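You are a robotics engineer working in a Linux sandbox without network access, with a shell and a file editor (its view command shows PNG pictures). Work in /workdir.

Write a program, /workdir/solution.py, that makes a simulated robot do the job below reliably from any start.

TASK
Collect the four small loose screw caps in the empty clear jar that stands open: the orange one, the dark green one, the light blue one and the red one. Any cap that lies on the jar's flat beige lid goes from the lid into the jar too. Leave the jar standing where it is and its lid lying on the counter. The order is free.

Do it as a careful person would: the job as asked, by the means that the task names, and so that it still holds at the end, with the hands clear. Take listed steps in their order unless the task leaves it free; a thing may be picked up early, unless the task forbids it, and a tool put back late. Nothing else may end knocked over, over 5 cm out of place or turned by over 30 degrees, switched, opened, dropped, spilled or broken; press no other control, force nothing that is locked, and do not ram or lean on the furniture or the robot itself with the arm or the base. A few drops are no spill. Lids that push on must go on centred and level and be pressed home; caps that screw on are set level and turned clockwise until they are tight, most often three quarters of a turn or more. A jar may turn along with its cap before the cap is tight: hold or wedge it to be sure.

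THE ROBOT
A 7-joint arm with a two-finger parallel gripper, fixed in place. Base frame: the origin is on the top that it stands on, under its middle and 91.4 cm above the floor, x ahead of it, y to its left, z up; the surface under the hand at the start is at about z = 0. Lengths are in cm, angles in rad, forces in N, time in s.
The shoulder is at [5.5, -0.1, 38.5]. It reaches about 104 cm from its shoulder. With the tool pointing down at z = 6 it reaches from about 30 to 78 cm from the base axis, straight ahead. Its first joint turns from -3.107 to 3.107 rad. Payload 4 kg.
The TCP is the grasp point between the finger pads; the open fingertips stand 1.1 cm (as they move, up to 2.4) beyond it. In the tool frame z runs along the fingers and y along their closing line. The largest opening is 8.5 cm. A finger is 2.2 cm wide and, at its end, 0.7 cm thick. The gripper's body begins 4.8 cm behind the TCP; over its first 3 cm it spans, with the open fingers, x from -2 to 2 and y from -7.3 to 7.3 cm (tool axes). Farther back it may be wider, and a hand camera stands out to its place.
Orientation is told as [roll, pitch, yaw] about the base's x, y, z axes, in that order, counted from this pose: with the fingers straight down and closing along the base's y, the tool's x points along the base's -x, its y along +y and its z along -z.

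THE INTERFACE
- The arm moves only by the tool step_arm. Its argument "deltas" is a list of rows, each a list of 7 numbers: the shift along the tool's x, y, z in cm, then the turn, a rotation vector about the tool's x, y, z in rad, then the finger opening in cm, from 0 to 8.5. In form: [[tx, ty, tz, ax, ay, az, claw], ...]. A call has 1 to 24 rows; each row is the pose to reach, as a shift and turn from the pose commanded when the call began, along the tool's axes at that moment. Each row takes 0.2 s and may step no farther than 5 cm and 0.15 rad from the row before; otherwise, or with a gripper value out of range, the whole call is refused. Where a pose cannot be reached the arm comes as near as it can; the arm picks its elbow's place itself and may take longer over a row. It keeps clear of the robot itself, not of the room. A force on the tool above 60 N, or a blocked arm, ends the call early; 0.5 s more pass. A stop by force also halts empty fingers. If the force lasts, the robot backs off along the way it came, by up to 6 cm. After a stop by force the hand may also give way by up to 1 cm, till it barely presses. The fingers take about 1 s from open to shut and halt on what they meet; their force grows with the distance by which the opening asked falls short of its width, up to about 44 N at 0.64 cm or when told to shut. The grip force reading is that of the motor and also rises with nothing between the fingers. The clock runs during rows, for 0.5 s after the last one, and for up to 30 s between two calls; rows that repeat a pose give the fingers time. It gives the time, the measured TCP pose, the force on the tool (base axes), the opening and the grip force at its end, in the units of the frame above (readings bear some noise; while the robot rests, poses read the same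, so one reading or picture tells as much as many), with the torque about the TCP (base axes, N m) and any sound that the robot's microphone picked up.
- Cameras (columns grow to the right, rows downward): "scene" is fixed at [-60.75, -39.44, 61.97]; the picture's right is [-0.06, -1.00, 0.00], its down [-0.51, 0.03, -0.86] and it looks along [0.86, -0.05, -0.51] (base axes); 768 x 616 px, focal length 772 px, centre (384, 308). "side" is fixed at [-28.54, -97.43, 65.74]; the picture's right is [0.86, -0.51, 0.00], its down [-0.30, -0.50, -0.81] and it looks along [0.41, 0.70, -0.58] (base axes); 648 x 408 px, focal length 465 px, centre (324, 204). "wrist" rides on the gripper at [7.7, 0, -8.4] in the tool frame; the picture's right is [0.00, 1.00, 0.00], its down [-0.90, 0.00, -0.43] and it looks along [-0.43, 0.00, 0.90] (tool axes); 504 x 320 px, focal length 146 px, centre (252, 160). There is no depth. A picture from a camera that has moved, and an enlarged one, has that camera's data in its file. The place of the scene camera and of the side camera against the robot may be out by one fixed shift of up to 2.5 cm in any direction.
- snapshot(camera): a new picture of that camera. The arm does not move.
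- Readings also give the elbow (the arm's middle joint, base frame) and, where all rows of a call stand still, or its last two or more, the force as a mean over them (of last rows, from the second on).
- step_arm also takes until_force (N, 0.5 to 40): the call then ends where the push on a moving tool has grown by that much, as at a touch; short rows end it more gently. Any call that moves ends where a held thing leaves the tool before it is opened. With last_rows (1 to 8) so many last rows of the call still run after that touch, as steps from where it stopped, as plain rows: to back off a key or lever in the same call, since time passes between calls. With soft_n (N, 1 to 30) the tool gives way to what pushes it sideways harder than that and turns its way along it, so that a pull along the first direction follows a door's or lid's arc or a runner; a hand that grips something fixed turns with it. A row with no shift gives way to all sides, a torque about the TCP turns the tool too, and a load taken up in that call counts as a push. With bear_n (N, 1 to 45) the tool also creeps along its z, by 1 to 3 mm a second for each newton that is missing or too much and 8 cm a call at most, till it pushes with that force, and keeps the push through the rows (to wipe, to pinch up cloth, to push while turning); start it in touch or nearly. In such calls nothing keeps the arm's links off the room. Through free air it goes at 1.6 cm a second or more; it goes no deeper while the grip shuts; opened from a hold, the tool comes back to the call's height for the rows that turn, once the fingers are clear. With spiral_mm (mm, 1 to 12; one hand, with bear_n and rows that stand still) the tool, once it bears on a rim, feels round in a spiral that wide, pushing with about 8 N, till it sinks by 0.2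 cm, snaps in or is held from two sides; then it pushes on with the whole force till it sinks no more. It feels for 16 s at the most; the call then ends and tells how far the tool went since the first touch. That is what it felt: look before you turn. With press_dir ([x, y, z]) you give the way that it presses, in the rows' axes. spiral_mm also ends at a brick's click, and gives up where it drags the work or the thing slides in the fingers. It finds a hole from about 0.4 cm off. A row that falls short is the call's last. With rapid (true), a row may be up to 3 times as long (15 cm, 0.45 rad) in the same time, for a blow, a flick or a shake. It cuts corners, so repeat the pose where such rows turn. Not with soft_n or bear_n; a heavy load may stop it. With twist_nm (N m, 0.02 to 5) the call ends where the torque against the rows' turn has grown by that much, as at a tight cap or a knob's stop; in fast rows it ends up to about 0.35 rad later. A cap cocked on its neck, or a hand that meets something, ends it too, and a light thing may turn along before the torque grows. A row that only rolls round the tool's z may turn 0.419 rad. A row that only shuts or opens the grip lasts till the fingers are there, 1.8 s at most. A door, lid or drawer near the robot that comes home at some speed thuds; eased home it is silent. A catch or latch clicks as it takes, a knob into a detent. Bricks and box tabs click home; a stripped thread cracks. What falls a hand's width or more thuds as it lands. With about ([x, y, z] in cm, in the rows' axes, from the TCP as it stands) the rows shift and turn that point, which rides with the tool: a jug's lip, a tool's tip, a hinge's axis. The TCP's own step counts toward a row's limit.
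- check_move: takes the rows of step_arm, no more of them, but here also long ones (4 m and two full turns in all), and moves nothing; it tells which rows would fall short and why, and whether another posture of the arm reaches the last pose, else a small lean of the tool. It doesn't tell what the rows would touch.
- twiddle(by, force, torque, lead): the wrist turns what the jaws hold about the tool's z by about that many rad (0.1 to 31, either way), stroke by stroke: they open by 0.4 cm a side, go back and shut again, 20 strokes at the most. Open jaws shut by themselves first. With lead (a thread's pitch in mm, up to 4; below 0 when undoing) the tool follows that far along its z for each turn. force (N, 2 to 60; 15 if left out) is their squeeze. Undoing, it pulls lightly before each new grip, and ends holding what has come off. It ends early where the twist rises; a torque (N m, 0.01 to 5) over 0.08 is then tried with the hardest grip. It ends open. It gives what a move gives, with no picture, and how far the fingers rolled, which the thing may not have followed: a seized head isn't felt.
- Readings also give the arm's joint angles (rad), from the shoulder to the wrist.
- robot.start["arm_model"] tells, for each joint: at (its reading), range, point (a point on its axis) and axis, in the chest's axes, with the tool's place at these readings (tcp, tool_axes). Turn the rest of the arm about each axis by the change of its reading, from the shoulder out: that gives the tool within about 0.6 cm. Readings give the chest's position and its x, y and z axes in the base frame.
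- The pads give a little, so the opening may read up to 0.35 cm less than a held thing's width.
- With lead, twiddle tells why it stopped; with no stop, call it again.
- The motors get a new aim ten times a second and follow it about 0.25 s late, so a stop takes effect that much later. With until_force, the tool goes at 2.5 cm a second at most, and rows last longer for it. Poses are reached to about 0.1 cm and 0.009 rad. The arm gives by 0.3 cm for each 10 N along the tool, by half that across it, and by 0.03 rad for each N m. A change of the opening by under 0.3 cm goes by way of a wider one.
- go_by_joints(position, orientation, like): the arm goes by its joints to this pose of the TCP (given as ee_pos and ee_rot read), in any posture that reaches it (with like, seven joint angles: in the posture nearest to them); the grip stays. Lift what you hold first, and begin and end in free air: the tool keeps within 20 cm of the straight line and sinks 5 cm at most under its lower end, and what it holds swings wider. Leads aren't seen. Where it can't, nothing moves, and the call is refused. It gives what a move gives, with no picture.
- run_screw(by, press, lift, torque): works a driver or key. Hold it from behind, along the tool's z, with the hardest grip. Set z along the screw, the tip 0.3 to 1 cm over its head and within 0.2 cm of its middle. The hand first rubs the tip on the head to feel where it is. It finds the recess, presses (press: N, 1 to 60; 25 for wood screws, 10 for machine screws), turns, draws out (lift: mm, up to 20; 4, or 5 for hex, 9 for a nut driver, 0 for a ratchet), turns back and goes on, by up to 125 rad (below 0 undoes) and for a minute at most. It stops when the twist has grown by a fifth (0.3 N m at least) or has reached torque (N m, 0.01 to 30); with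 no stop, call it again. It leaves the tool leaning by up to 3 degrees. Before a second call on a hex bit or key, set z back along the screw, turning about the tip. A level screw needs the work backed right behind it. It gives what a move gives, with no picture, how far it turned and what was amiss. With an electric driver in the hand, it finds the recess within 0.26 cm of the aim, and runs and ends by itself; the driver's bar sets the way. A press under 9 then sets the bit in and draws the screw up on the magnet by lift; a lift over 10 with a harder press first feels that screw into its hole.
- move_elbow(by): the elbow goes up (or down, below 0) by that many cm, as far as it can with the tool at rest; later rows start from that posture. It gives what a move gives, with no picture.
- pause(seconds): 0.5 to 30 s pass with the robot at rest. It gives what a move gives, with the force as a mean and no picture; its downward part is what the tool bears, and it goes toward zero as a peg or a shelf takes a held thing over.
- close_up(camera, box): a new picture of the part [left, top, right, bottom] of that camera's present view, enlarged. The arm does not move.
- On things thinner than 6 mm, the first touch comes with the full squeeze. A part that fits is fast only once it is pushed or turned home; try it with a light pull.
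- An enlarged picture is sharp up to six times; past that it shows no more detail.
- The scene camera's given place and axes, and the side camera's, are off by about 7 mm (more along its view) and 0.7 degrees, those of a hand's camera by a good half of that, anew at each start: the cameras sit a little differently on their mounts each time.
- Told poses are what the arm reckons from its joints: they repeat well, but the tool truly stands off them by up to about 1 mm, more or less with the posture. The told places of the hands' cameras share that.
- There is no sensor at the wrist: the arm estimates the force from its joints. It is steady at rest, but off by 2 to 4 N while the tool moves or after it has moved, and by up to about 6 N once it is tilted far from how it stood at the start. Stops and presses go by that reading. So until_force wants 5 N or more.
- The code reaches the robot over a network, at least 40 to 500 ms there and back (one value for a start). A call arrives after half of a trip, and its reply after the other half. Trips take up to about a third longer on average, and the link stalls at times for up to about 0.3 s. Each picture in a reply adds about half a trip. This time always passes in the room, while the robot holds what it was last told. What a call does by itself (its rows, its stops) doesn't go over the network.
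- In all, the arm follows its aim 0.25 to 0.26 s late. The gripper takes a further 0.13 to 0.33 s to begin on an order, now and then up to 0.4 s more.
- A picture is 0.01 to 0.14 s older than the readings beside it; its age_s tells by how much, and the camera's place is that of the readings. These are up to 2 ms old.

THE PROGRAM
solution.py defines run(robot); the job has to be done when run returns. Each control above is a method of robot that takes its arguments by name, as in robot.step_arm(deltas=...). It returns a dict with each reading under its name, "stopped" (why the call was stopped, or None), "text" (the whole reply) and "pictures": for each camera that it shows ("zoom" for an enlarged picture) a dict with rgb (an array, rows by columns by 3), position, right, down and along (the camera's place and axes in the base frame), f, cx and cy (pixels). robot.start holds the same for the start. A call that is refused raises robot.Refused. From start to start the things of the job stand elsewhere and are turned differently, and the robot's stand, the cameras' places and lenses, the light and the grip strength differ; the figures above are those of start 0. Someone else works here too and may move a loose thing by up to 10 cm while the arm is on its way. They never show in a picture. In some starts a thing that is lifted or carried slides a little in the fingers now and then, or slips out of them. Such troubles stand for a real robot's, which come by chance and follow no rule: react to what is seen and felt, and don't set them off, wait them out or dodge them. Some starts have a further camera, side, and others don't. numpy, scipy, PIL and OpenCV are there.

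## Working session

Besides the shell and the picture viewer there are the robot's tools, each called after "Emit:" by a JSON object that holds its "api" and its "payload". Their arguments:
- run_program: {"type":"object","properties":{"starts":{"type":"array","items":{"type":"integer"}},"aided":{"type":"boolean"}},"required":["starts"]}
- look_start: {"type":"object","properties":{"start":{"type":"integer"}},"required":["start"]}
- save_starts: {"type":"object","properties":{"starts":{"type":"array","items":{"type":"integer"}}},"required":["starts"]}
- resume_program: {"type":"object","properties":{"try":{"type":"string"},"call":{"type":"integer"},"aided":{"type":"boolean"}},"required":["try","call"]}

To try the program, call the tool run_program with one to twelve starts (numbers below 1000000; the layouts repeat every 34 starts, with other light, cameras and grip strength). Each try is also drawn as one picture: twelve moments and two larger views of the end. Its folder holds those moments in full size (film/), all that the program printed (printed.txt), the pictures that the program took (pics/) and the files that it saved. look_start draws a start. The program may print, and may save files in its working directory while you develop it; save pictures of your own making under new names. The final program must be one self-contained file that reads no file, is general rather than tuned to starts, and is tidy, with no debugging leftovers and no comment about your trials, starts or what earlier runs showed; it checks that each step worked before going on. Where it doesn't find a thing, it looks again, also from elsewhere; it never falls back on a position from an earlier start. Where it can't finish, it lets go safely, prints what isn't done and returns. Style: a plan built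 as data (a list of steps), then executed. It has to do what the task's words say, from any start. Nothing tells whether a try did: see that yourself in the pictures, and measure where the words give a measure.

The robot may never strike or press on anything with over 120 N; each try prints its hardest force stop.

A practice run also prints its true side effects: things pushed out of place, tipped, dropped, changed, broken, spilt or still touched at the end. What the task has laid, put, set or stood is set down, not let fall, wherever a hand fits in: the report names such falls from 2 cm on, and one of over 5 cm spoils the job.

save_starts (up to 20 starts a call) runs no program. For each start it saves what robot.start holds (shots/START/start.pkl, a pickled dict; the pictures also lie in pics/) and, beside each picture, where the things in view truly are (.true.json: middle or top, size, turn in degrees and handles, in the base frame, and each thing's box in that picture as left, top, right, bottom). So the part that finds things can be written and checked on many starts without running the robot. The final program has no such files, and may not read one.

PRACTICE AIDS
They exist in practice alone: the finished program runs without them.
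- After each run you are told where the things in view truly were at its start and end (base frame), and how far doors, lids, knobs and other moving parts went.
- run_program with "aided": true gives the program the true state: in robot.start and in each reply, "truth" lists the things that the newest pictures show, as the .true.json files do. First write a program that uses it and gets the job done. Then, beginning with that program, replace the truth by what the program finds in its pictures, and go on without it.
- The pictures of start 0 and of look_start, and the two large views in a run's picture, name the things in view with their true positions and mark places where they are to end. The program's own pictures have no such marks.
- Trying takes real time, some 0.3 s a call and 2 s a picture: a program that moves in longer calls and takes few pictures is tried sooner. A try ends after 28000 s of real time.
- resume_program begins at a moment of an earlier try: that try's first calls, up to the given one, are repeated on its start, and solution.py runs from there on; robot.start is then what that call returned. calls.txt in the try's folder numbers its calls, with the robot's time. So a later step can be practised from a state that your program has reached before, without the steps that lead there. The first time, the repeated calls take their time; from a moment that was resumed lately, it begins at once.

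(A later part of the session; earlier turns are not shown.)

Emit:
{"api": "run_program", "payload": {"starts": [1015,10014,1050,1073,900102,618033,990001,1025,1008,1072,900104,966667], "aided": false}}

```text
start 1015: the program ran to its end; ended at 167 s after 83 calls; force stops 0; side effects: none; picture: runs/032_start1015/film.png
truly, at the start (base frame, cm): orange bottle cap middle [3.0, -37.0, 2.3], turned -90.0 degrees; clear jar middle [1.0, -52.0, 7.9], turned -90.0 degrees; lid middle [3.0, -33.2, 2.3], turned -90.0 degrees; lid middle [-6.0, -42.0, 0.9], turned -90.0 degrees; lid middle [0.0, -64.0, 1.4], turned -90.0 degrees; lid middle [41.5, -50.0, 15.4], turned -90.0 degrees; kettle lid middle [33.0, -28.6, 21.5], turned to -0.0 degrees (shut 0.0, open 82.0); jar of rice middle [41.5, -50.0, 7.9], turned -90.0 degrees; oil bottle middle [39.4, -62.2, 10.9], turned 8.0 degrees; kettle middle [33.0, -31.4, 11.4], turned -90.0 degrees; kettle base plug middle [48.8, -19.0, 21.6], turned -90.0 degrees; kitchen scale middle [23.0, -57.0, 0.9], turned -90.0 degrees; kettle switch middle [23.3, -33.8, 3.8], turned to 0.0 degrees (shut 0.0, open 14.0); kettle base middle [33.0, -28.2, 1.2], turned -90.0 degrees; egg middle [37.0, -75.0, 2.9], turned -90.0 degrees; cereal bowl middle [37.0, -75.0, 3.4], turned -90.0 degrees
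truly, at the end (base frame, cm): orange bottle cap middle [0.9, -52.1, 5.8], turned -105.0 degrees; clear jar middle [1.0, -52.0, 7.9], turned -90.0 degrees; lid middle [-2.0, -51.1, 3.5], turned -111.0 degrees; lid middle [1.1, -51.7, 1.3], turned -90.0 degrees; lid middle [0.8, -52.1, 3.6], turned -97.0 degrees; kitchen scale tare button middle [14.4, -62.5, 1.9], slid to -0.0 (shut 0.0, open 0.2); slice of bread middle [16.9, -77.0, 1.9]; kitchen scale middle [23.0, -57.0, 0.9], turned -90.0 degrees; bread board middle [17.0, -77.0, 0.6], turned -90.0 degrees; lid middle [3.0, -35.0, 0.7], turned -90.0 degrees; oil bottle middle [39.4, -62.2, 10.9], turned 8.0 degrees; lid middle [41.5, -50.0, 15.4], turned -90.0 degrees
truly, parts that move: kettle lid turns from 0 (shut) to 82 (open) degrees: -0 at the start, -0 to -0 on the way, -0 at the end; kettle switch turns from 0 (shut) to 14 (open) degrees: 0 at the start, 0 to 0 on the way, 0 at the end; kitchen scale tare button slides from 0 (shut) to 2 (open) mm: -0 at the start, -0 to -0 on the way, -0 at the end; toaster cancel button slides from 0 (shut) to 2 (open) mm: -0 at the start, -0 to -0 on the way, -0 at the end
All four caps are in the jar.

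start 10014: the program ran to its end; ended at 151 s after 82 calls; force stops 0; side effects: none; picture: runs/032_start10014/film.png
truly, at the start (base frame, cm): orange bottle cap middle [3.0, -42.0, 2.3], turned -90.0 degrees; clear jar middle [1.0, -57.0, 7.9], turned -90.0 degrees; lid middle [3.0, -38.2, 2.3], turned -90.0 degrees; lid middle [-6.0, -47.0, 0.9], turned -90.0 degrees; lid middle [0.0, -69.0, 1.4], turned -90.0 degrees; kettle lid middle [33.0, -33.6, 21.5], turned to -0.0 degrees (shut 0.0, open 82.0); lid middle [41.5, -55.0, 15.4], turned -90.0 degrees; kettle middle [33.0, -36.4, 11.4], turned -90.0 degrees; jar of rice middle [41.5, -55.0, 7.9], turned -90.0 degrees; oil bottle middle [41.0, -66.1, 10.9], turned -180.0 degrees; kettle switch middle [23.3, -38.8, 3.8], turned to 0.0 degrees (shut 0.0, open 14.0); kettle base plug middle [48.8, -24.0, 21.6], turned -90.0 degrees; kitchen scale middle [23.0, -62.0, 0.9], turned -90.0 degrees; kettle base middle [33.0, -33.2, 1.2], turned -90.0 degrees; kitchen scale tare button middle [14.4, -67.5, 1.9], slid to -0.0 (shut 0.0, open 0.2); kettle base cord middle [46.4, -24.6, 6.8]
truly, at the end (base frame, cm): orange bottle cap middle [0.1, -60.0, 1.7], turned -14.0 degrees; clear jar middle [1.0, -57.0, 7.9], turned -90.0 degrees; lid middle [3.9, -58.3, 2.0], turned -118.0 degrees; lid middle [0.9, -57.1, 1.3], turned -87.0 degrees; lid middle [-0.7, -55.6, 3.4], turned -94.0 degrees; kitchen scale tare button middle [14.4, -67.5, 1.9], slid to -0.0 (shut 0.0, open 0.2); slice of bread middle [16.9, -82.0, 1.9]; kitchen scale middle [23.0, -62.0, 0.9], turned -90.0 degrees; bread board middle [17.0, -82.0, 0.6], turned -90.0 degrees; lid middle [3.0, -40.0, 0.7], turned -90.0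 degrees; lid middle [41.5, -55.0, 15.4], turned -90.0 degrees
truly, parts that move: kettle lid turns from 0 (shut) to 82 (open) degrees: -0 at the start, -0 to -0 on the way, -0 at the end; kettle switch turns from 0 (shut) to 14 (open) degrees: 0 at the start, 0 to 0 on the way, 0 at the end; kitchen scale tare button slides from 0 (shut) to 2 (open) mm: -0 at the start, -0 to -0 on the way, -0 at the end; toaster cancel button slides from 0 (shut) to 2 (open) mm: -0 at the start, -0 to -0 on the way, -0 at the end; toaster browning dial turns from 0 (shut) to 250 (open) degrees: 100 at the start, 100 to 100 on the way, 100 at the end
All four caps are in the jar.

start 1050: the program ran to its end; ended at 146 s after 79 calls; force stops 0; side effects: none; picture: runs/032_start1050/film.png
truly, at the start (base frame, cm): orange bottle cap middle [3.0, -37.0, 2.3], turned -90.0 degrees; clear jar middle [1.0, -52.0, 7.9], turned -90.0 degrees; lid middle [3.0, -33.2, 2.3], turned -90.0 degrees; lid middle [-6.0, -42.0, 0.9], turned -90.0 degrees; lid middle [0.0, -64.0, 1.4], turned -90.0 degrees; kettle lid middle [33.0, -28.6, 21.5], turned to -0.0 degrees (shut 0.0, open 82.0); kettle base plug middle [48.8, -19.0, 21.6], turned -90.0 degrees; kettle middle [33.0, -31.4, 11.4], turned -90.0 degrees; lid middle [41.5, -50.0, 15.4], turned -90.0 degrees; kettle switch middle [23.3, -33.8, 3.8], turned to 0.0 degrees (shut 0.0, open 14.0); lid middle [40.0, -8.0, 13.4], turned -90.0 degrees; kettle base middle [33.0, -28.2, 1.2], turned -90.0 degrees; jar of rice middle [41.5, -50.0, 7.9], turned -90.0 degrees; kettle base cord middle [46.4, -19.6, 6.8]; jar of ground coffee middle [40.0, -8.0, 6.9], turned -90.0 degrees; oil bottle middle [41.6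, -59.4, 10.9], turned -96.0 degrees
truly, at the end (base frame, cm): orange bottle cap middle [2.4, -51.7, 3.6], turned 7.0 degrees; clear jar middle [1.0, -52.0, 7.9], turned -90.0 degrees; lid middle [3.0, -49.5, 2.0], turned -38.0 degrees; lid middle [0.9, -51.9, 1.3], turned -88.0 degrees; lid middle [-0.2, -53.9, 3.4], turned -93.0 degrees; kitchen scale tare button middle [14.4, -62.5, 1.9], slid to -0.0 (shut 0.0, open 0.2); slice of bread middle [16.9, -77.0, 1.9]; kitchen scale middle [23.0, -57.0, 0.9], turned -90.0 degrees; bread board middle [17.0, -77.0, 0.6], turned -90.0 degrees; lid middle [3.0, -35.0, 0.7], turned -90.0 degrees
truly, parts that move: kettle lid turns from 0 (shut) to 82 (open) degrees: -0 at the start, -0 to -0 on the way, -0 at the end; kettle switch turns from 0 (shut) to 14 (open) degrees: 0 at the start, 0 to 0 on the way, 0 at the end; kitchen scale tare button slides from 0 (shut) to 2 (open) mm: -0 at the start, -0 to -0 on the way, -0 at the end; toaster browning dial turns from 0 (shut) to 250 (open) degrees: 100 at the start, 100 to 100 on the way, 100 at the end; toaster cancel button slides from 0 (shut) to 2 (open) mm: -0 at the start, -0 to -0 on the way, -0 at the end; plate drawer slides from 0 (shut) to 450 (open) mm: 0 at the start, 0 to 0 on the way, 0 at the end
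All four caps are in the jar.

start 1073: the program ran to its end; ended at 141 s after 79 calls; force stops 0; side effects: none; picture: runs/032_start1073/film.png
truly, at the start (base frame, cm): orange bottle cap middle [3.0, -37.0, 2.3], turned -90.0 degrees; clear jar middle [1.0, -52.0, 7.9], turned -90.0 degrees; lid middle [3.0, -33.2, 2.3], turned -90.0 degrees; lid middle [-6.0, -42.0, 0.9], turned -90.0 degrees; lid middle [0.0, -64.0, 1.4], turned -90.0 degrees; kettle lid middle [33.0, -28.6, 21.5], turned to -0.0 degrees (shut 0.0, open 82.0); lid middle [41.5, -50.0, 15.4], turned -90.0 degrees; kettle middle [33.0, -31.4, 11.4], turned -90.0 degrees; kettle base plug middle [48.8, -19.0, 21.6], turned -90.0 degrees; kettle switch middle [23.3, -33.8, 3.8], turned to 0.0 degrees (shut 0.0, open 14.0); jar of rice middle [41.5, -50.0, 7.9], turned -90.0 degrees; kettle base middle [33.0, -28.2, 1.2], turned -90.0 degrees; oil bottle middle [41.9, -59.6, 10.9], turned -95.0 degrees; lid middle [40.0, -8.0, 13.4], turned -90.0 degrees; kettle base cord middle [46.4, -19.6, 6.8]; kitchen scale middle [23.0, -57.0, 0.9], turned -90.0 degrees
truly, at the end (base frame, cm): orange bottle cap middle [2.2, -49.5, 3.2], turned 91.0 degrees; clear jar middle [1.0, -52.0, 7.9], turned -90.0 degrees; lid middle [2.1, -54.4, 3.8], turned -62.0 degrees; lid middle [1.9, -52.5, 1.3], turned -90.0 degrees; lid middle [-1.4, -51.0, 2.2], turned -116.0 degrees; kitchen scale tare button middle [14.4, -62.5, 1.9], slid to -0.0 (shut 0.0, open 0.2); slice of bread middle [16.9, -77.0, 1.9]; kitchen scale middle [23.0, -57.0, 0.9], turned -90.0 degrees; bread board middle [17.0, -77.0, 0.6], turned -90.0 degrees; lid middle [3.0, -35.0, 0.7], turned -90.0 degrees
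truly, parts that move: kettle lid turns from 0 (shut) to 82 (open) degrees: -0 at the start, -0 to -0 on the way, -0 at the end; kettle switch turns from 0 (shut) to 14 (open) degrees: 0 at the start, 0 to 0 on the way, 0 at the end; kitchen scale tare button slides from 0 (shut) to 2 (open) mm: -0 at the start, -0 to -0 on the way, -0 at the end; toaster browning dial turns from 0 (shut) to 250 (open) degrees: 100 at the start, 100 to 100 on the way, 100 at the end; toaster cancel button slides from 0 (shut) to 2 (open) mm: -0 at the start, -0 to -0 on the way, -0 at the end; plate drawer slides from 0 (shut) to 450 (open) mm: 0 at the start, 0 to 0 on the way, 0 at the end
All four caps are in the jar.

start 900102: the program ran to its end; ended at 165 s after 78 calls; force stops 0; side effects: none; picture: runs/032_start900102/film.png
truly, at the start (base frame, cm): orange bottle cap middle [3.0, -42.0, 2.3], turned -90.0 degrees; clear jar middle [1.0, -57.0, 7.9], turned -90.0 degrees; lid middle [3.0, -38.2, 2.3], turned -90.0 degrees; lid middle [-6.0, -47.0, 0.9], turned -90.0 degrees; lid middle [0.0, -69.0, 1.4], turned -90.0 degrees; kettle lid middle [33.0, -33.6, 21.5], turned to -0.0 degrees (shut 0.0, open 82.0); kettle middle [33.0, -36.4, 11.4], turned -90.0 degrees; kettle base plug middle [48.8, -24.0, 21.6], turned -90.0 degrees; lid middle [41.5, -55.0, 15.4], turned -90.0 degrees; kettle switch middle [23.3, -38.8, 3.8], turned to 0.0 degrees (shut 0.0, open 14.0); lid middle [40.0, -13.0, 13.4], turned -90.0 degrees; kettle base middle [33.0, -33.2, 1.2], turned -90.0 degrees; kettle base cord middle [46.4, -24.6, 6.8]; jar of rice middle [41.5, -55.0, 7.9], turned -90.0 degrees; jar of ground coffee middle [40.0, -13.0, 6.9], turned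 -90.0 degrees; measuring jug middle [22.0, -10.0, 7.3], turned -70.0 degrees
truly, at the end (base frame, cm): orange bottle cap middle [0.9, -56.8, 7.4], turned -93.0 degrees; clear jar middle [1.0, -57.0, 7.9], turned -90.0 degrees; lid middle [0.9, -57.1, 5.8], turned -88.0 degrees; lid middle [1.0, -57.0, 1.3], turned -89.0 degrees; lid middle [1.0, -56.9, 3.6], turned -93.0 degrees; kitchen scale tare button middle [14.4, -67.5, 1.9], slid to -0.0 (shut 0.0, open 0.2); slice of bread middle [16.9, -82.0, 1.9]; kitchen scale middle [23.0, -62.0, 0.9], turned -90.0 degrees; bread board middle [17.0, -82.0, 0.6], turned -90.0 degrees; lid middle [3.0, -40.0, 0.7], turned -90.0 degrees
truly, parts that move: kettle lid turns from 0 (shut) to 82 (open) degrees: -0 at the start, -0 to -0 on the way, -0 at the end; kettle switch turns from 0 (shut) to 14 (open) degrees: 0 at the start, 0 to 0 on the way, 0 at the end; kitchen scale tare button slides from 0 (shut) to 2 (open) mm: -0 at the start, -0 to -0 on the way, -0 at the end; toaster cancel button slides from 0 (shut) to 2 (open) mm: -0 at the start, -0 to -0 on the way, -0 at the end; toaster browning dial turns from 0 (shut) to 250 (open) degrees: 100 at the start, 100 to 100 on the way, 100 at the end; plate drawer slides from 0 (shut) to 450 (open) mm: 0 at the start, 0 to 0 on the way, 0 at the end
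All four caps are in the jar.

start 618033: the program ran to its end; ended at 141 s after 82 calls; force stops 0; side effects: none; picture: runs/032_start618033/film.png
truly, at the start (base frame, cm): orange bottle cap middle [3.0, -37.0, 2.3], turned -90.0 degrees; clear jar middle [1.0, -52.0, 7.9], turned -90.0 degrees; lid middle [3.0, -33.2, 2.3], turned -90.0 degrees; lid middle [-6.0, -42.0, 0.9], turned -90.0 degrees; lid middle [0.0, -64.0, 1.4], turned -90.0 degrees; kettle lid middle [33.0, -28.6, 21.5], turned to -0.0 degrees (shut 0.0, open 82.0); kettle middle [33.0, -31.4, 11.4], turned -90.0 degrees; kettle switch middle [23.3, -33.8, 3.8], turned to 0.0 degrees (shut 0.0, open 14.0); lid middle [41.5, -50.0, 15.4], turned -90.0 degrees; kettle base plug middle [48.8, -19.0, 21.6], turned -90.0 degrees; lid middle [3.0, -35.0, 0.8], turned -90.0 degrees; kettle base middle [33.0, -28.2, 1.2], turned -90.0 degrees; lid middle [40.0, -8.0, 13.4], turned -90.0 degrees; jar of rice middle [41.5, -50.0, 7.9], turned -90.0 degrees; measuring jug middle [22.0, -5.0, 7.3], turned -70.0 degrees; kitchen scale middle [23.0, -57.0, 0.9], turned -90.0 degrees
truly, at the end (base frame, cm): orange bottle cap middle [1.0, -52.0, 7.4], turned -104.0 degrees; clear jar middle [1.0, -52.0, 7.9], turned -90.0 degrees; lid middle [1.0, -52.0, 5.8], turned -90.0 degrees; lid middle [1.0, -51.9, 1.3], turned -88.0 degrees; lid middle [1.0, -52.0, 3.6], turned -95.0 degrees; kitchen scale tare button middle [14.4, -62.5, 1.9], slid to -0.0 (shut 0.0, open 0.2); slice of bread middle [16.9, -77.0, 1.9]; kitchen scale middle [23.0, -57.0, 0.9], turned -90.0 degrees; bread board middle [17.0, -77.0, 0.6], turned -90.0 degrees; lid middle [3.0, -35.0, 0.7], turned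 -90.0 degrees; lid middle [41.5, -50.0, 15.4], turned -90.0 degrees
truly, parts that move: kettle lid turns from 0 (shut) to 82 (open) degrees: -0 at the start, -0 to -0 on the way, -0 at the end; kettle switch turns from 0 (shut) to 14 (open) degrees: 0 at the start, 0 to 0 on the way, 0 at the end; kitchen scale tare button slides from 0 (shut) to 2 (open) mm: -0 at the start, -0 to -0 on the way, -0 at the end; toaster cancel button slides from 0 (shut) to 2 (open) mm: -0 at the start, -0 to -0 on the way, -0 at the end; toaster browning dial turns from 0 (shut) to 250 (open) degrees: 100 at the start, 100 to 100 on the way, 100 at the end
All four caps are in the jar.

start 990001: the program ran to its end; ended at 167 s after 79 calls; force stops 0; side effects: none; picture: runs/032_start990001/film.png
truly, at the start (base frame, cm): orange bottle cap middle [3.0, -37.0, 2.3], turned -90.0 degrees; clear jar middle [1.0, -52.0, 7.9], turned -90.0 degrees; lid middle [3.0, -33.2, 2.3], turned -90.0 degrees; lid middle [-6.0, -42.0, 0.9], turned -90.0 degrees; lid middle [0.0, -64.0, 1.4], turned -90.0 degrees; kettle lid middle [33.0, -28.6, 21.5], turned to -0.0 degrees (shut 0.0, open 82.0); kettle base plug middle [48.8, -19.0, 21.6], turned -90.0 degrees; kettle middle [33.0, -31.4, 11.4], turned -90.0 degrees; lid middle [41.5, -50.0, 15.4], turned -90.0 degrees; lid middle [40.0, -8.0, 13.4], turned -90.0 degrees; kettle switch middle [23.3, -33.8, 3.8], turned to 0.0 degrees (shut 0.0, open 14.0); kettle base cord middle [46.4, -19.6, 6.8]; kettle base middle [33.0, -28.2, 1.2], turned -90.0 degrees; jar of rice middle [41.5, -50.0, 7.9], turned -90.0 degrees; jar of ground coffee middle [40.0, -8.0, 6.9], turned -90.0 degrees; measuring jug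 middle [22.0, -5.0, 7.3], turned -70.0 degrees
truly, at the end (base frame, cm): orange bottle cap middle [1.0, -52.1, 7.4], turned -94.0 degrees; clear jar middle [1.0, -52.0, 7.9], turned -90.0 degrees; lid middle [1.0, -52.0, 5.8], turned -89.0 degrees; lid middle [1.0, -52.0, 1.3], turned -89.0 degrees; lid middle [1.0, -52.0, 3.6], turned -93.0 degrees; kitchen scale tare button middle [14.4, -62.5, 1.9], slid to -0.0 (shut 0.0, open 0.2); slice of bread middle [16.9, -77.0, 1.9]; kitchen scale middle [23.0, -57.0, 0.9], turned -90.0 degrees; bread board middle [17.0, -77.0, 0.6], turned -90.0 degrees; lid middle [3.0, -35.0, 0.7], turned -90.0 degrees; lid middle [41.5, -50.0, 15.4], turned -90.0 degrees
truly, parts that move: kettle lid turns from 0 (shut) to 82 (open) degrees: -0 at the start, -0 to -0 on the way, -0 at the end; kettle switch turns from 0 (shut) to 14 (open) degrees: 0 at the start, 0 to 0 on the way, 0 at the end; kitchen scale tare button slides from 0 (shut) to 2 (open) mm: -0 at the start, -0 to -0 on the way, -0 at the end; toaster cancel button slides from 0 (shut) to 2 (open) mm: -0 at the start, -0 to -0 on the way, -0 at the end; toaster browning dial turns from 0 (shut) to 250 (open) degrees: 100 at the start, 100 to 100 on the way, 100 at the end
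All four caps are in the jar.

start 1025: the program ran to its end; ended at 143 s after 79 calls; force stops 0; side effects: none; picture: runs/032_start1025/film.png
truly, at the start (base frame, cm): orange bottle cap middle [3.0, -32.0, 2.3], turned -90.0 degrees; clear jar middle [1.0, -47.0, 7.9], turned -90.0 degrees; lid middle [3.0, -28.2, 2.3], turned -90.0 degrees; lid middle [-6.0, -37.0, 0.9], turned -90.0 degrees; lid middle [0.0, -59.0, 1.4], turned -90.0 degrees; kettle lid middle [33.0, -23.6, 21.5], turned to -0.0 degrees (shut 0.0, open 82.0); kettle middle [33.0, -26.4, 11.4], turned -90.0 degrees; kettle switch middle [23.3, -28.8, 3.8], turned to 0.0 degrees (shut 0.0, open 14.0); lid middle [41.5, -45.0, 15.4], turned -90.0 degrees; lid middle [3.0, -30.0, 0.8], turned -90.0 degrees; kettle base plug middle [48.8, -14.0, 21.6], turned -90.0 degrees; jar of rice middle [41.5, -45.0, 7.9], turned -90.0 degrees; kettle base middle [33.0, -23.2, 1.2], turned -90.0 degrees; kitchen scale middle [23.0, -52.0, 0.9], turned -90.0 degrees; kitchen scale tare button middle [14.4, -57.5, 1.9], slid to -0.0 (shut 0.0, open 0.2); oil bottle middle [43.8, -54.8, 10.9], turned 92.0 degrees
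truly, at the end (base frame, cm): orange bottle cap middle [1.0, -46.9, 7.4], turned -95.0 degrees; clear jar middle [1.0, -47.0, 7.9], turned -90.0 degrees; lid middle [0.9, -46.9, 5.8], turned -88.0 degrees; lid middle [1.0, -46.9, 1.3], turned -87.0 degrees; lid middle [1.3, -47.4, 3.6], turned -96.0 degrees; kitchen scale tare button middle [14.4, -57.5, 1.9], slid to -0.0 (shut 0.0, open 0.2); slice of bread middle [16.9, -72.0, 1.9]; kitchen scale middle [23.0, -52.0, 0.9], turned -90.0 degrees; bread board middle [17.0, -72.0, 0.6], turned -90.0 degrees; lid middle [3.0, -30.0, 0.7], turned -90.0 degrees
truly, parts that move: kettle lid turns from 0 (shut) to 82 (open) degrees: -0 at the start, -0 to -0 on the way, -0 at the end; kettle switch turns from 0 (shut) to 14 (open) degrees: 0 at the start, 0 to 0 on the way, 0 at the end; kitchen scale tare button slides from 0 (shut) to 2 (open) mm: -0 at the start, -0 to -0 on the way, -0 at the end; toaster cancel button slides from 0 (shut) to 2 (open) mm: -0 at the start, -0 to -0 on the way, -0 at the end; toaster browning dial turns from 0 (shut) to 250 (open) degrees: 100 at the start, 100 to 100 on the way, 100 at the end; plate drawer slides from 0 (shut) to 450 (open) mm: 0 at the start, 0 to 0 on the way, 0 at the end
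All four caps are in the jar.

start 1008: the program ran to its end; ended at 152 s after 83 calls; force stops 0; side effects: none; picture: runs/032_start1008/film.png
truly, at the start (base frame, cm): orange bottle cap middle [3.0, -37.0, 2.3], turned -90.0 degrees; clear jar middle [1.0, -52.0, 7.9], turned -90.0 degrees; lid middle [3.0, -33.2, 2.3], turned -90.0 degrees; lid middle [-6.0, -42.0, 0.9], turned -90.0 degrees; lid middle [0.0, -64.0, 1.4], turned -90.0 degrees; kettle base plug middle [48.8, -19.0, 21.6], turned -90.0 degrees; kettle lid middle [33.1, -28.5, 21.5], turned to -0.0 degrees (shut 0.0, open 82.0); lid middle [40.0, -8.0, 13.4], turned -90.0 degrees; kettle base cord middle [46.4, -19.6, 6.8]; kettle middle [33.0, -31.3, 11.4], turned -90.0 degrees; jar of ground coffee middle [40.0, -8.0, 6.9], turned -90.0 degrees; lid middle [41.5, -50.0, 15.4], turned -90.0 degrees; kettle base middle [33.0, -28.2, 1.2], turned -90.0 degrees; kettle switch middle [23.3, -33.8, 3.8], turned to 0.0 degrees (shut 0.0, open 14.0); jar of rice middle [41.5, -50.0, 7.9], turned -90.0 degrees; multicooker plug middle [48.8, 10.0, 21.6], turned -90.0 degrees
truly, at the end (base frame, cm): orange bottle cap middle [0.9, -52.0, 7.4], turned -94.0 degrees; clear jar middle [1.0, -52.0, 7.9], turned -90.0 degrees; lid middle [1.0, -52.0, 5.8], turned -90.0 degrees; lid middle [1.0, -51.9, 1.3], turned -88.0 degrees; lid middle [1.0, -52.0, 3.6], turned -93.0 degrees; kitchen scale tare button middle [14.4, -62.5, 1.9], slid to -0.0 (shut 0.0, open 0.2); slice of bread middle [16.9, -77.0, 1.9]; kitchen scale middle [23.0, -57.0, 0.9], turned -90.0 degrees; bread board middle [17.0, -77.0, 0.6], turned -90.0 degrees; lid middle [3.0, -35.0, 0.7], turned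 -90.0 degrees; lid middle [41.5, -50.0, 15.4], turned -90.0 degrees
truly, parts that move: kettle lid turns from 0 (shut) to 82 (open) degrees: -0 at the start, -0 to -0 on the way, -0 at the end; kettle switch turns from 0 (shut) to 14 (open) degrees: 0 at the start, 0 to 0 on the way, 0 at the end; kitchen scale tare button slides from 0 (shut) to 2 (open) mm: -0 at the start, -0 to -0 on the way, -0 at the end; toaster cancel button slides from 0 (shut) to 2 (open) mm: -0 at the start, -0 to -0 on the way, -0 at the end; toaster browning dial turns from 0 (shut) to 250 (open) degrees: 100 at the start, 100 to 100 on the way, 100 at the end
All four caps are in the jar.

start 1072: the program ran to its end; ended at 146 s after 82 calls; force stops 0; side effects: none; picture: runs/032_start1072/film.png
truly, at the start (base frame, cm): orange bottle cap middle [3.0, -42.0, 2.3], turned -90.0 degrees; clear jar middle [1.0, -57.0, 7.9], turned -90.0 degrees; lid middle [3.0, -38.2, 2.3], turned -90.0 degrees; lid middle [-6.0, -47.0, 0.9], turned -90.0 degrees; lid middle [0.0, -69.0, 1.4], turned -90.0 degrees; kettle base plug middle [48.8, -24.0, 21.6], turned -90.0 degrees; kettle lid middle [33.1, -33.5, 21.5], turned to -0.0 degrees (shut 0.0, open 82.0); lid middle [40.0, -13.0, 13.4], turned -90.0 degrees; kettle base cord middle [46.4, -24.6, 6.8]; jar of ground coffee middle [40.0, -13.0, 6.9], turned -90.0 degrees; kettle middle [33.0, -36.3, 11.4], turned -90.0 degrees; multicooker plug middle [48.8, 5.0, 21.6], turned -90.0 degrees; kettle base middle [33.0, -33.2, 1.2], turned -90.0 degrees; measuring jug middle [22.0, -10.0, 7.3], turned -70.0 degrees; lid middle [41.5, -55.0, 15.4], turned -90.0 degrees; kettle switch middle [23.3, -38.8,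 3.8], turned to 0.0 degrees (shut 0.0, open 14.0)
truly, at the end (base frame, cm): orange bottle cap middle [1.1, -57.0, 4.6], turned -97.0 degrees; clear jar middle [1.0, -57.0, 7.9], turned -90.0 degrees; lid middle [3.1, -58.0, 3.0], turned -141.0 degrees; lid middle [1.8, -57.5, 1.3], turned -92.0 degrees; lid middle [-1.2, -55.8, 2.2], turned -118.0 degrees; kitchen scale tare button middle [14.4, -67.5, 1.9], slid to -0.0 (shut 0.0, open 0.2); slice of bread middle [16.9, -82.0, 1.9]; kitchen scale middle [23.0, -62.0, 0.9], turned -90.0 degrees; bread board middle [17.0, -82.0, 0.6], turned -90.0 degrees; lid middle [3.0, -40.0, 0.7], turned -90.0 degrees
truly, parts that move: kettle lid turns from 0 (shut) to 82 (open) degrees: -0 at the start, -0 to -0 on the way, -0 at the end; kettle switch turns from 0 (shut) to 14 (open) degrees: 0 at the start, 0 to 0 on the way, 0 at the end; kitchen scale tare button slides from 0 (shut) to 2 (open) mm: -0 at the start, -0 to -0 on the way, -0 at the end; toaster cancel button slides from 0 (shut) to 2 (open) mm: -0 at the start, -0 to -0 on the way, -0 at the end
All four caps are in the jar.

start 900104: the program ran to its end; ended at 155 s after 83 calls; force stops 0; side effects: none; picture: runs/032_start900104/film.png
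truly, at the start (base frame, cm): orange bottle cap middle [3.0, -37.0, 2.3], turned -90.0 degrees; clear jar middle [1.0, -52.0, 7.9], turned -90.0 degrees; lid middle [3.0, -33.2, 2.3], turned -90.0 degrees; lid middle [-6.0, -42.0, 0.9], turned -90.0 degrees; lid middle [0.0, -64.0, 1.4], turned -90.0 degrees; kettle base plug middle [48.8, -19.0, 21.6], turned -90.0 degrees; kettle lid middle [33.1, -28.5, 21.5], turned to -0.0 degrees (shut 0.0, open 82.0); lid middle [40.0, -8.0, 13.4], turned -90.0 degrees; kettle base cord middle [46.4, -19.6, 6.8]; kettle middle [33.0, -31.3, 11.4], turned -90.0 degrees; jar of ground coffee middle [40.0, -8.0, 6.9], turned -90.0 degrees; lid middle [41.5, -50.0, 15.4], turned -90.0 degrees; kettle base middle [33.0, -28.2, 1.2], turned -90.0 degrees; kettle switch middle [23.3, -33.8, 3.8], turned to 0.0 degrees (shut 0.0, open 14.0); jar of rice middle [41.5, -50.0, 7.9], turned -90.0 degrees; multicooker plug middle [48.8, 10.0, 21.6], turned -90.0 degrees
truly, at the end (base frame, cm): orange bottle cap middle [2.3, -51.1, 3.7], turned -4.0 degrees; clear jar middle [1.0, -52.0, 7.9], turned -90.0 degrees; lid middle [2.1, -49.4, 3.8], turned 0.0 degrees; lid middle [1.4, -50.8, 1.3], turned -89.0 degrees; lid middle [0.2, -54.2, 2.2], turned -14.0 degrees; kitchen scale tare button middle [14.4, -62.5, 1.9], slid to -0.0 (shut 0.0, open 0.2); slice of bread middle [16.9, -77.0, 1.9]; kitchen scale middle [23.0, -57.0, 0.9], turned -90.0 degrees; bread board middle [17.0, -77.0, 0.6], turned -90.0 degrees; lid middle [3.0, -35.0, 0.7], turned -90.0 degrees; lid middle [41.5, -50.0, 15.4], turned -90.0 degrees
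truly, parts that move: kettle lid turns from 0 (shut) to 82 (open) degrees: -0 at the start, -0 to -0 on the way, -0 at the end; kettle switch turns from 0 (shut) to 14 (open) degrees: 0 at the start, 0 to 0 on the way, 0 at the end; kitchen scale tare button slides from 0 (shut) to 2 (open) mm: -0 at the start, -0 to -0 on the way, -0 at the end; toaster cancel button slides from 0 (shut) to 2 (open) mm: -0 at the start, -0 to -0 on the way, -0 at the end; toaster browning dial turns from 0 (shut) to 250 (open) degrees: 100 at the start, 100 to 100 on the way, 100 at the end
All four caps are in the jar.

start 966667: the program ran to its end; ended at 158 s after 83 calls; force stops 0; side effects: none; picture: runs/032_start966667/film.png
truly, at the start (base frame, cm): orange bottle cap middle [3.0, -37.0, 2.3], turned -90.0 degrees; clear jar middle [1.0, -52.0, 7.9], turned -90.0 degrees; lid middle [3.0, -33.2, 2.3], turned -90.0 degrees; lid middle [-6.0, -42.0, 0.9], turned -90.0 degrees; lid middle [0.0, -64.0, 1.4], turned -90.0 degrees; kettle base plug middle [48.8, -19.0, 21.6], turned -90.0 degrees; kettle lid middle [33.1, -28.5, 21.5], turned to -0.0 degrees (shut 0.0, open 82.0); lid middle [40.0, -8.0, 13.4], turned -90.0 degrees; kettle base cord middle [46.4, -19.6, 6.8]; kettle middle [33.0, -31.3, 11.4], turned -90.0 degrees; jar of ground coffee middle [40.0, -8.0, 6.9], turned -90.0 degrees; lid middle [41.5, -50.0, 15.4], turned -90.0 degrees; kettle base middle [33.0, -28.2, 1.2], turned -90.0 degrees; kettle switch middle [23.3, -33.8, 3.8], turned to 0.0 degrees (shut 0.0, open 14.0); jar of rice middle [41.5, -50.0, 7.9], turned -90.0 degrees; multicooker plug middle [48.8, 10.0, 21.6], turned -90.0 degrees
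truly, at the end (base frame, cm): orange bottle cap middle [1.1, -52.3, 7.4], turned -93.0 degrees; clear jar middle [1.0, -52.0, 7.9], turned -90.0 degrees; lid middle [1.1, -52.0, 5.8], turned -88.0 degrees; lid middle [1.1, -52.2, 1.3], turned -89.0 degrees; lid middle [1.7, -52.7, 3.6], turned -94.0 degrees; kitchen scale tare button middle [14.4, -62.5, 1.9], slid to -0.0 (shut 0.0, open 0.2); slice of bread middle [16.9, -77.0, 1.9]; kitchen scale middle [23.0, -57.0, 0.9], turned -90.0 degrees; bread board middle [17.0, -77.0, 0.6], turned -90.0 degrees; lid middle [3.0, -35.0, 0.7], turned -90.0 degrees
truly, parts that move: kettle lid turns from 0 (shut) to 82 (open) degrees: -0 at the start, -0 to -0 on the way, -0 at the end; kettle switch turns from 0 (shut) to 14 (open) degrees: 0 at the start, 0 to 0 on the way, 0 at the end; kitchen scale tare button slides from 0 (shut) to 2 (open) mm: -0 at the start, -0 to -0 on the way, -0 at the end; tea drawer slides from 0 (shut) to 450 (open) mm: 0 at the start, 0 to 0 on the way, 0 at the end; top right drawer slides from 0 (shut) to 450 (open) mm: 0 at the start, 0 to 0 on the way, 0 at the end; toaster cancel button slides from 0 (shut) to 2 (open) mm: -0 at the start, -0 to -0 on the way, -0 at the end; toaster browning dial turns from 0 (shut) to 250 (open) degrees: 100 at the start, 100 to 100 on the way, 100 at the end
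All four caps are in the jar.
```

```bash
cd /workdir && cp solution.py good_v4.py && md5sum solution.py
```

```text
a52539f66c13c2cb4f2e431cefad769c  solution.py
```

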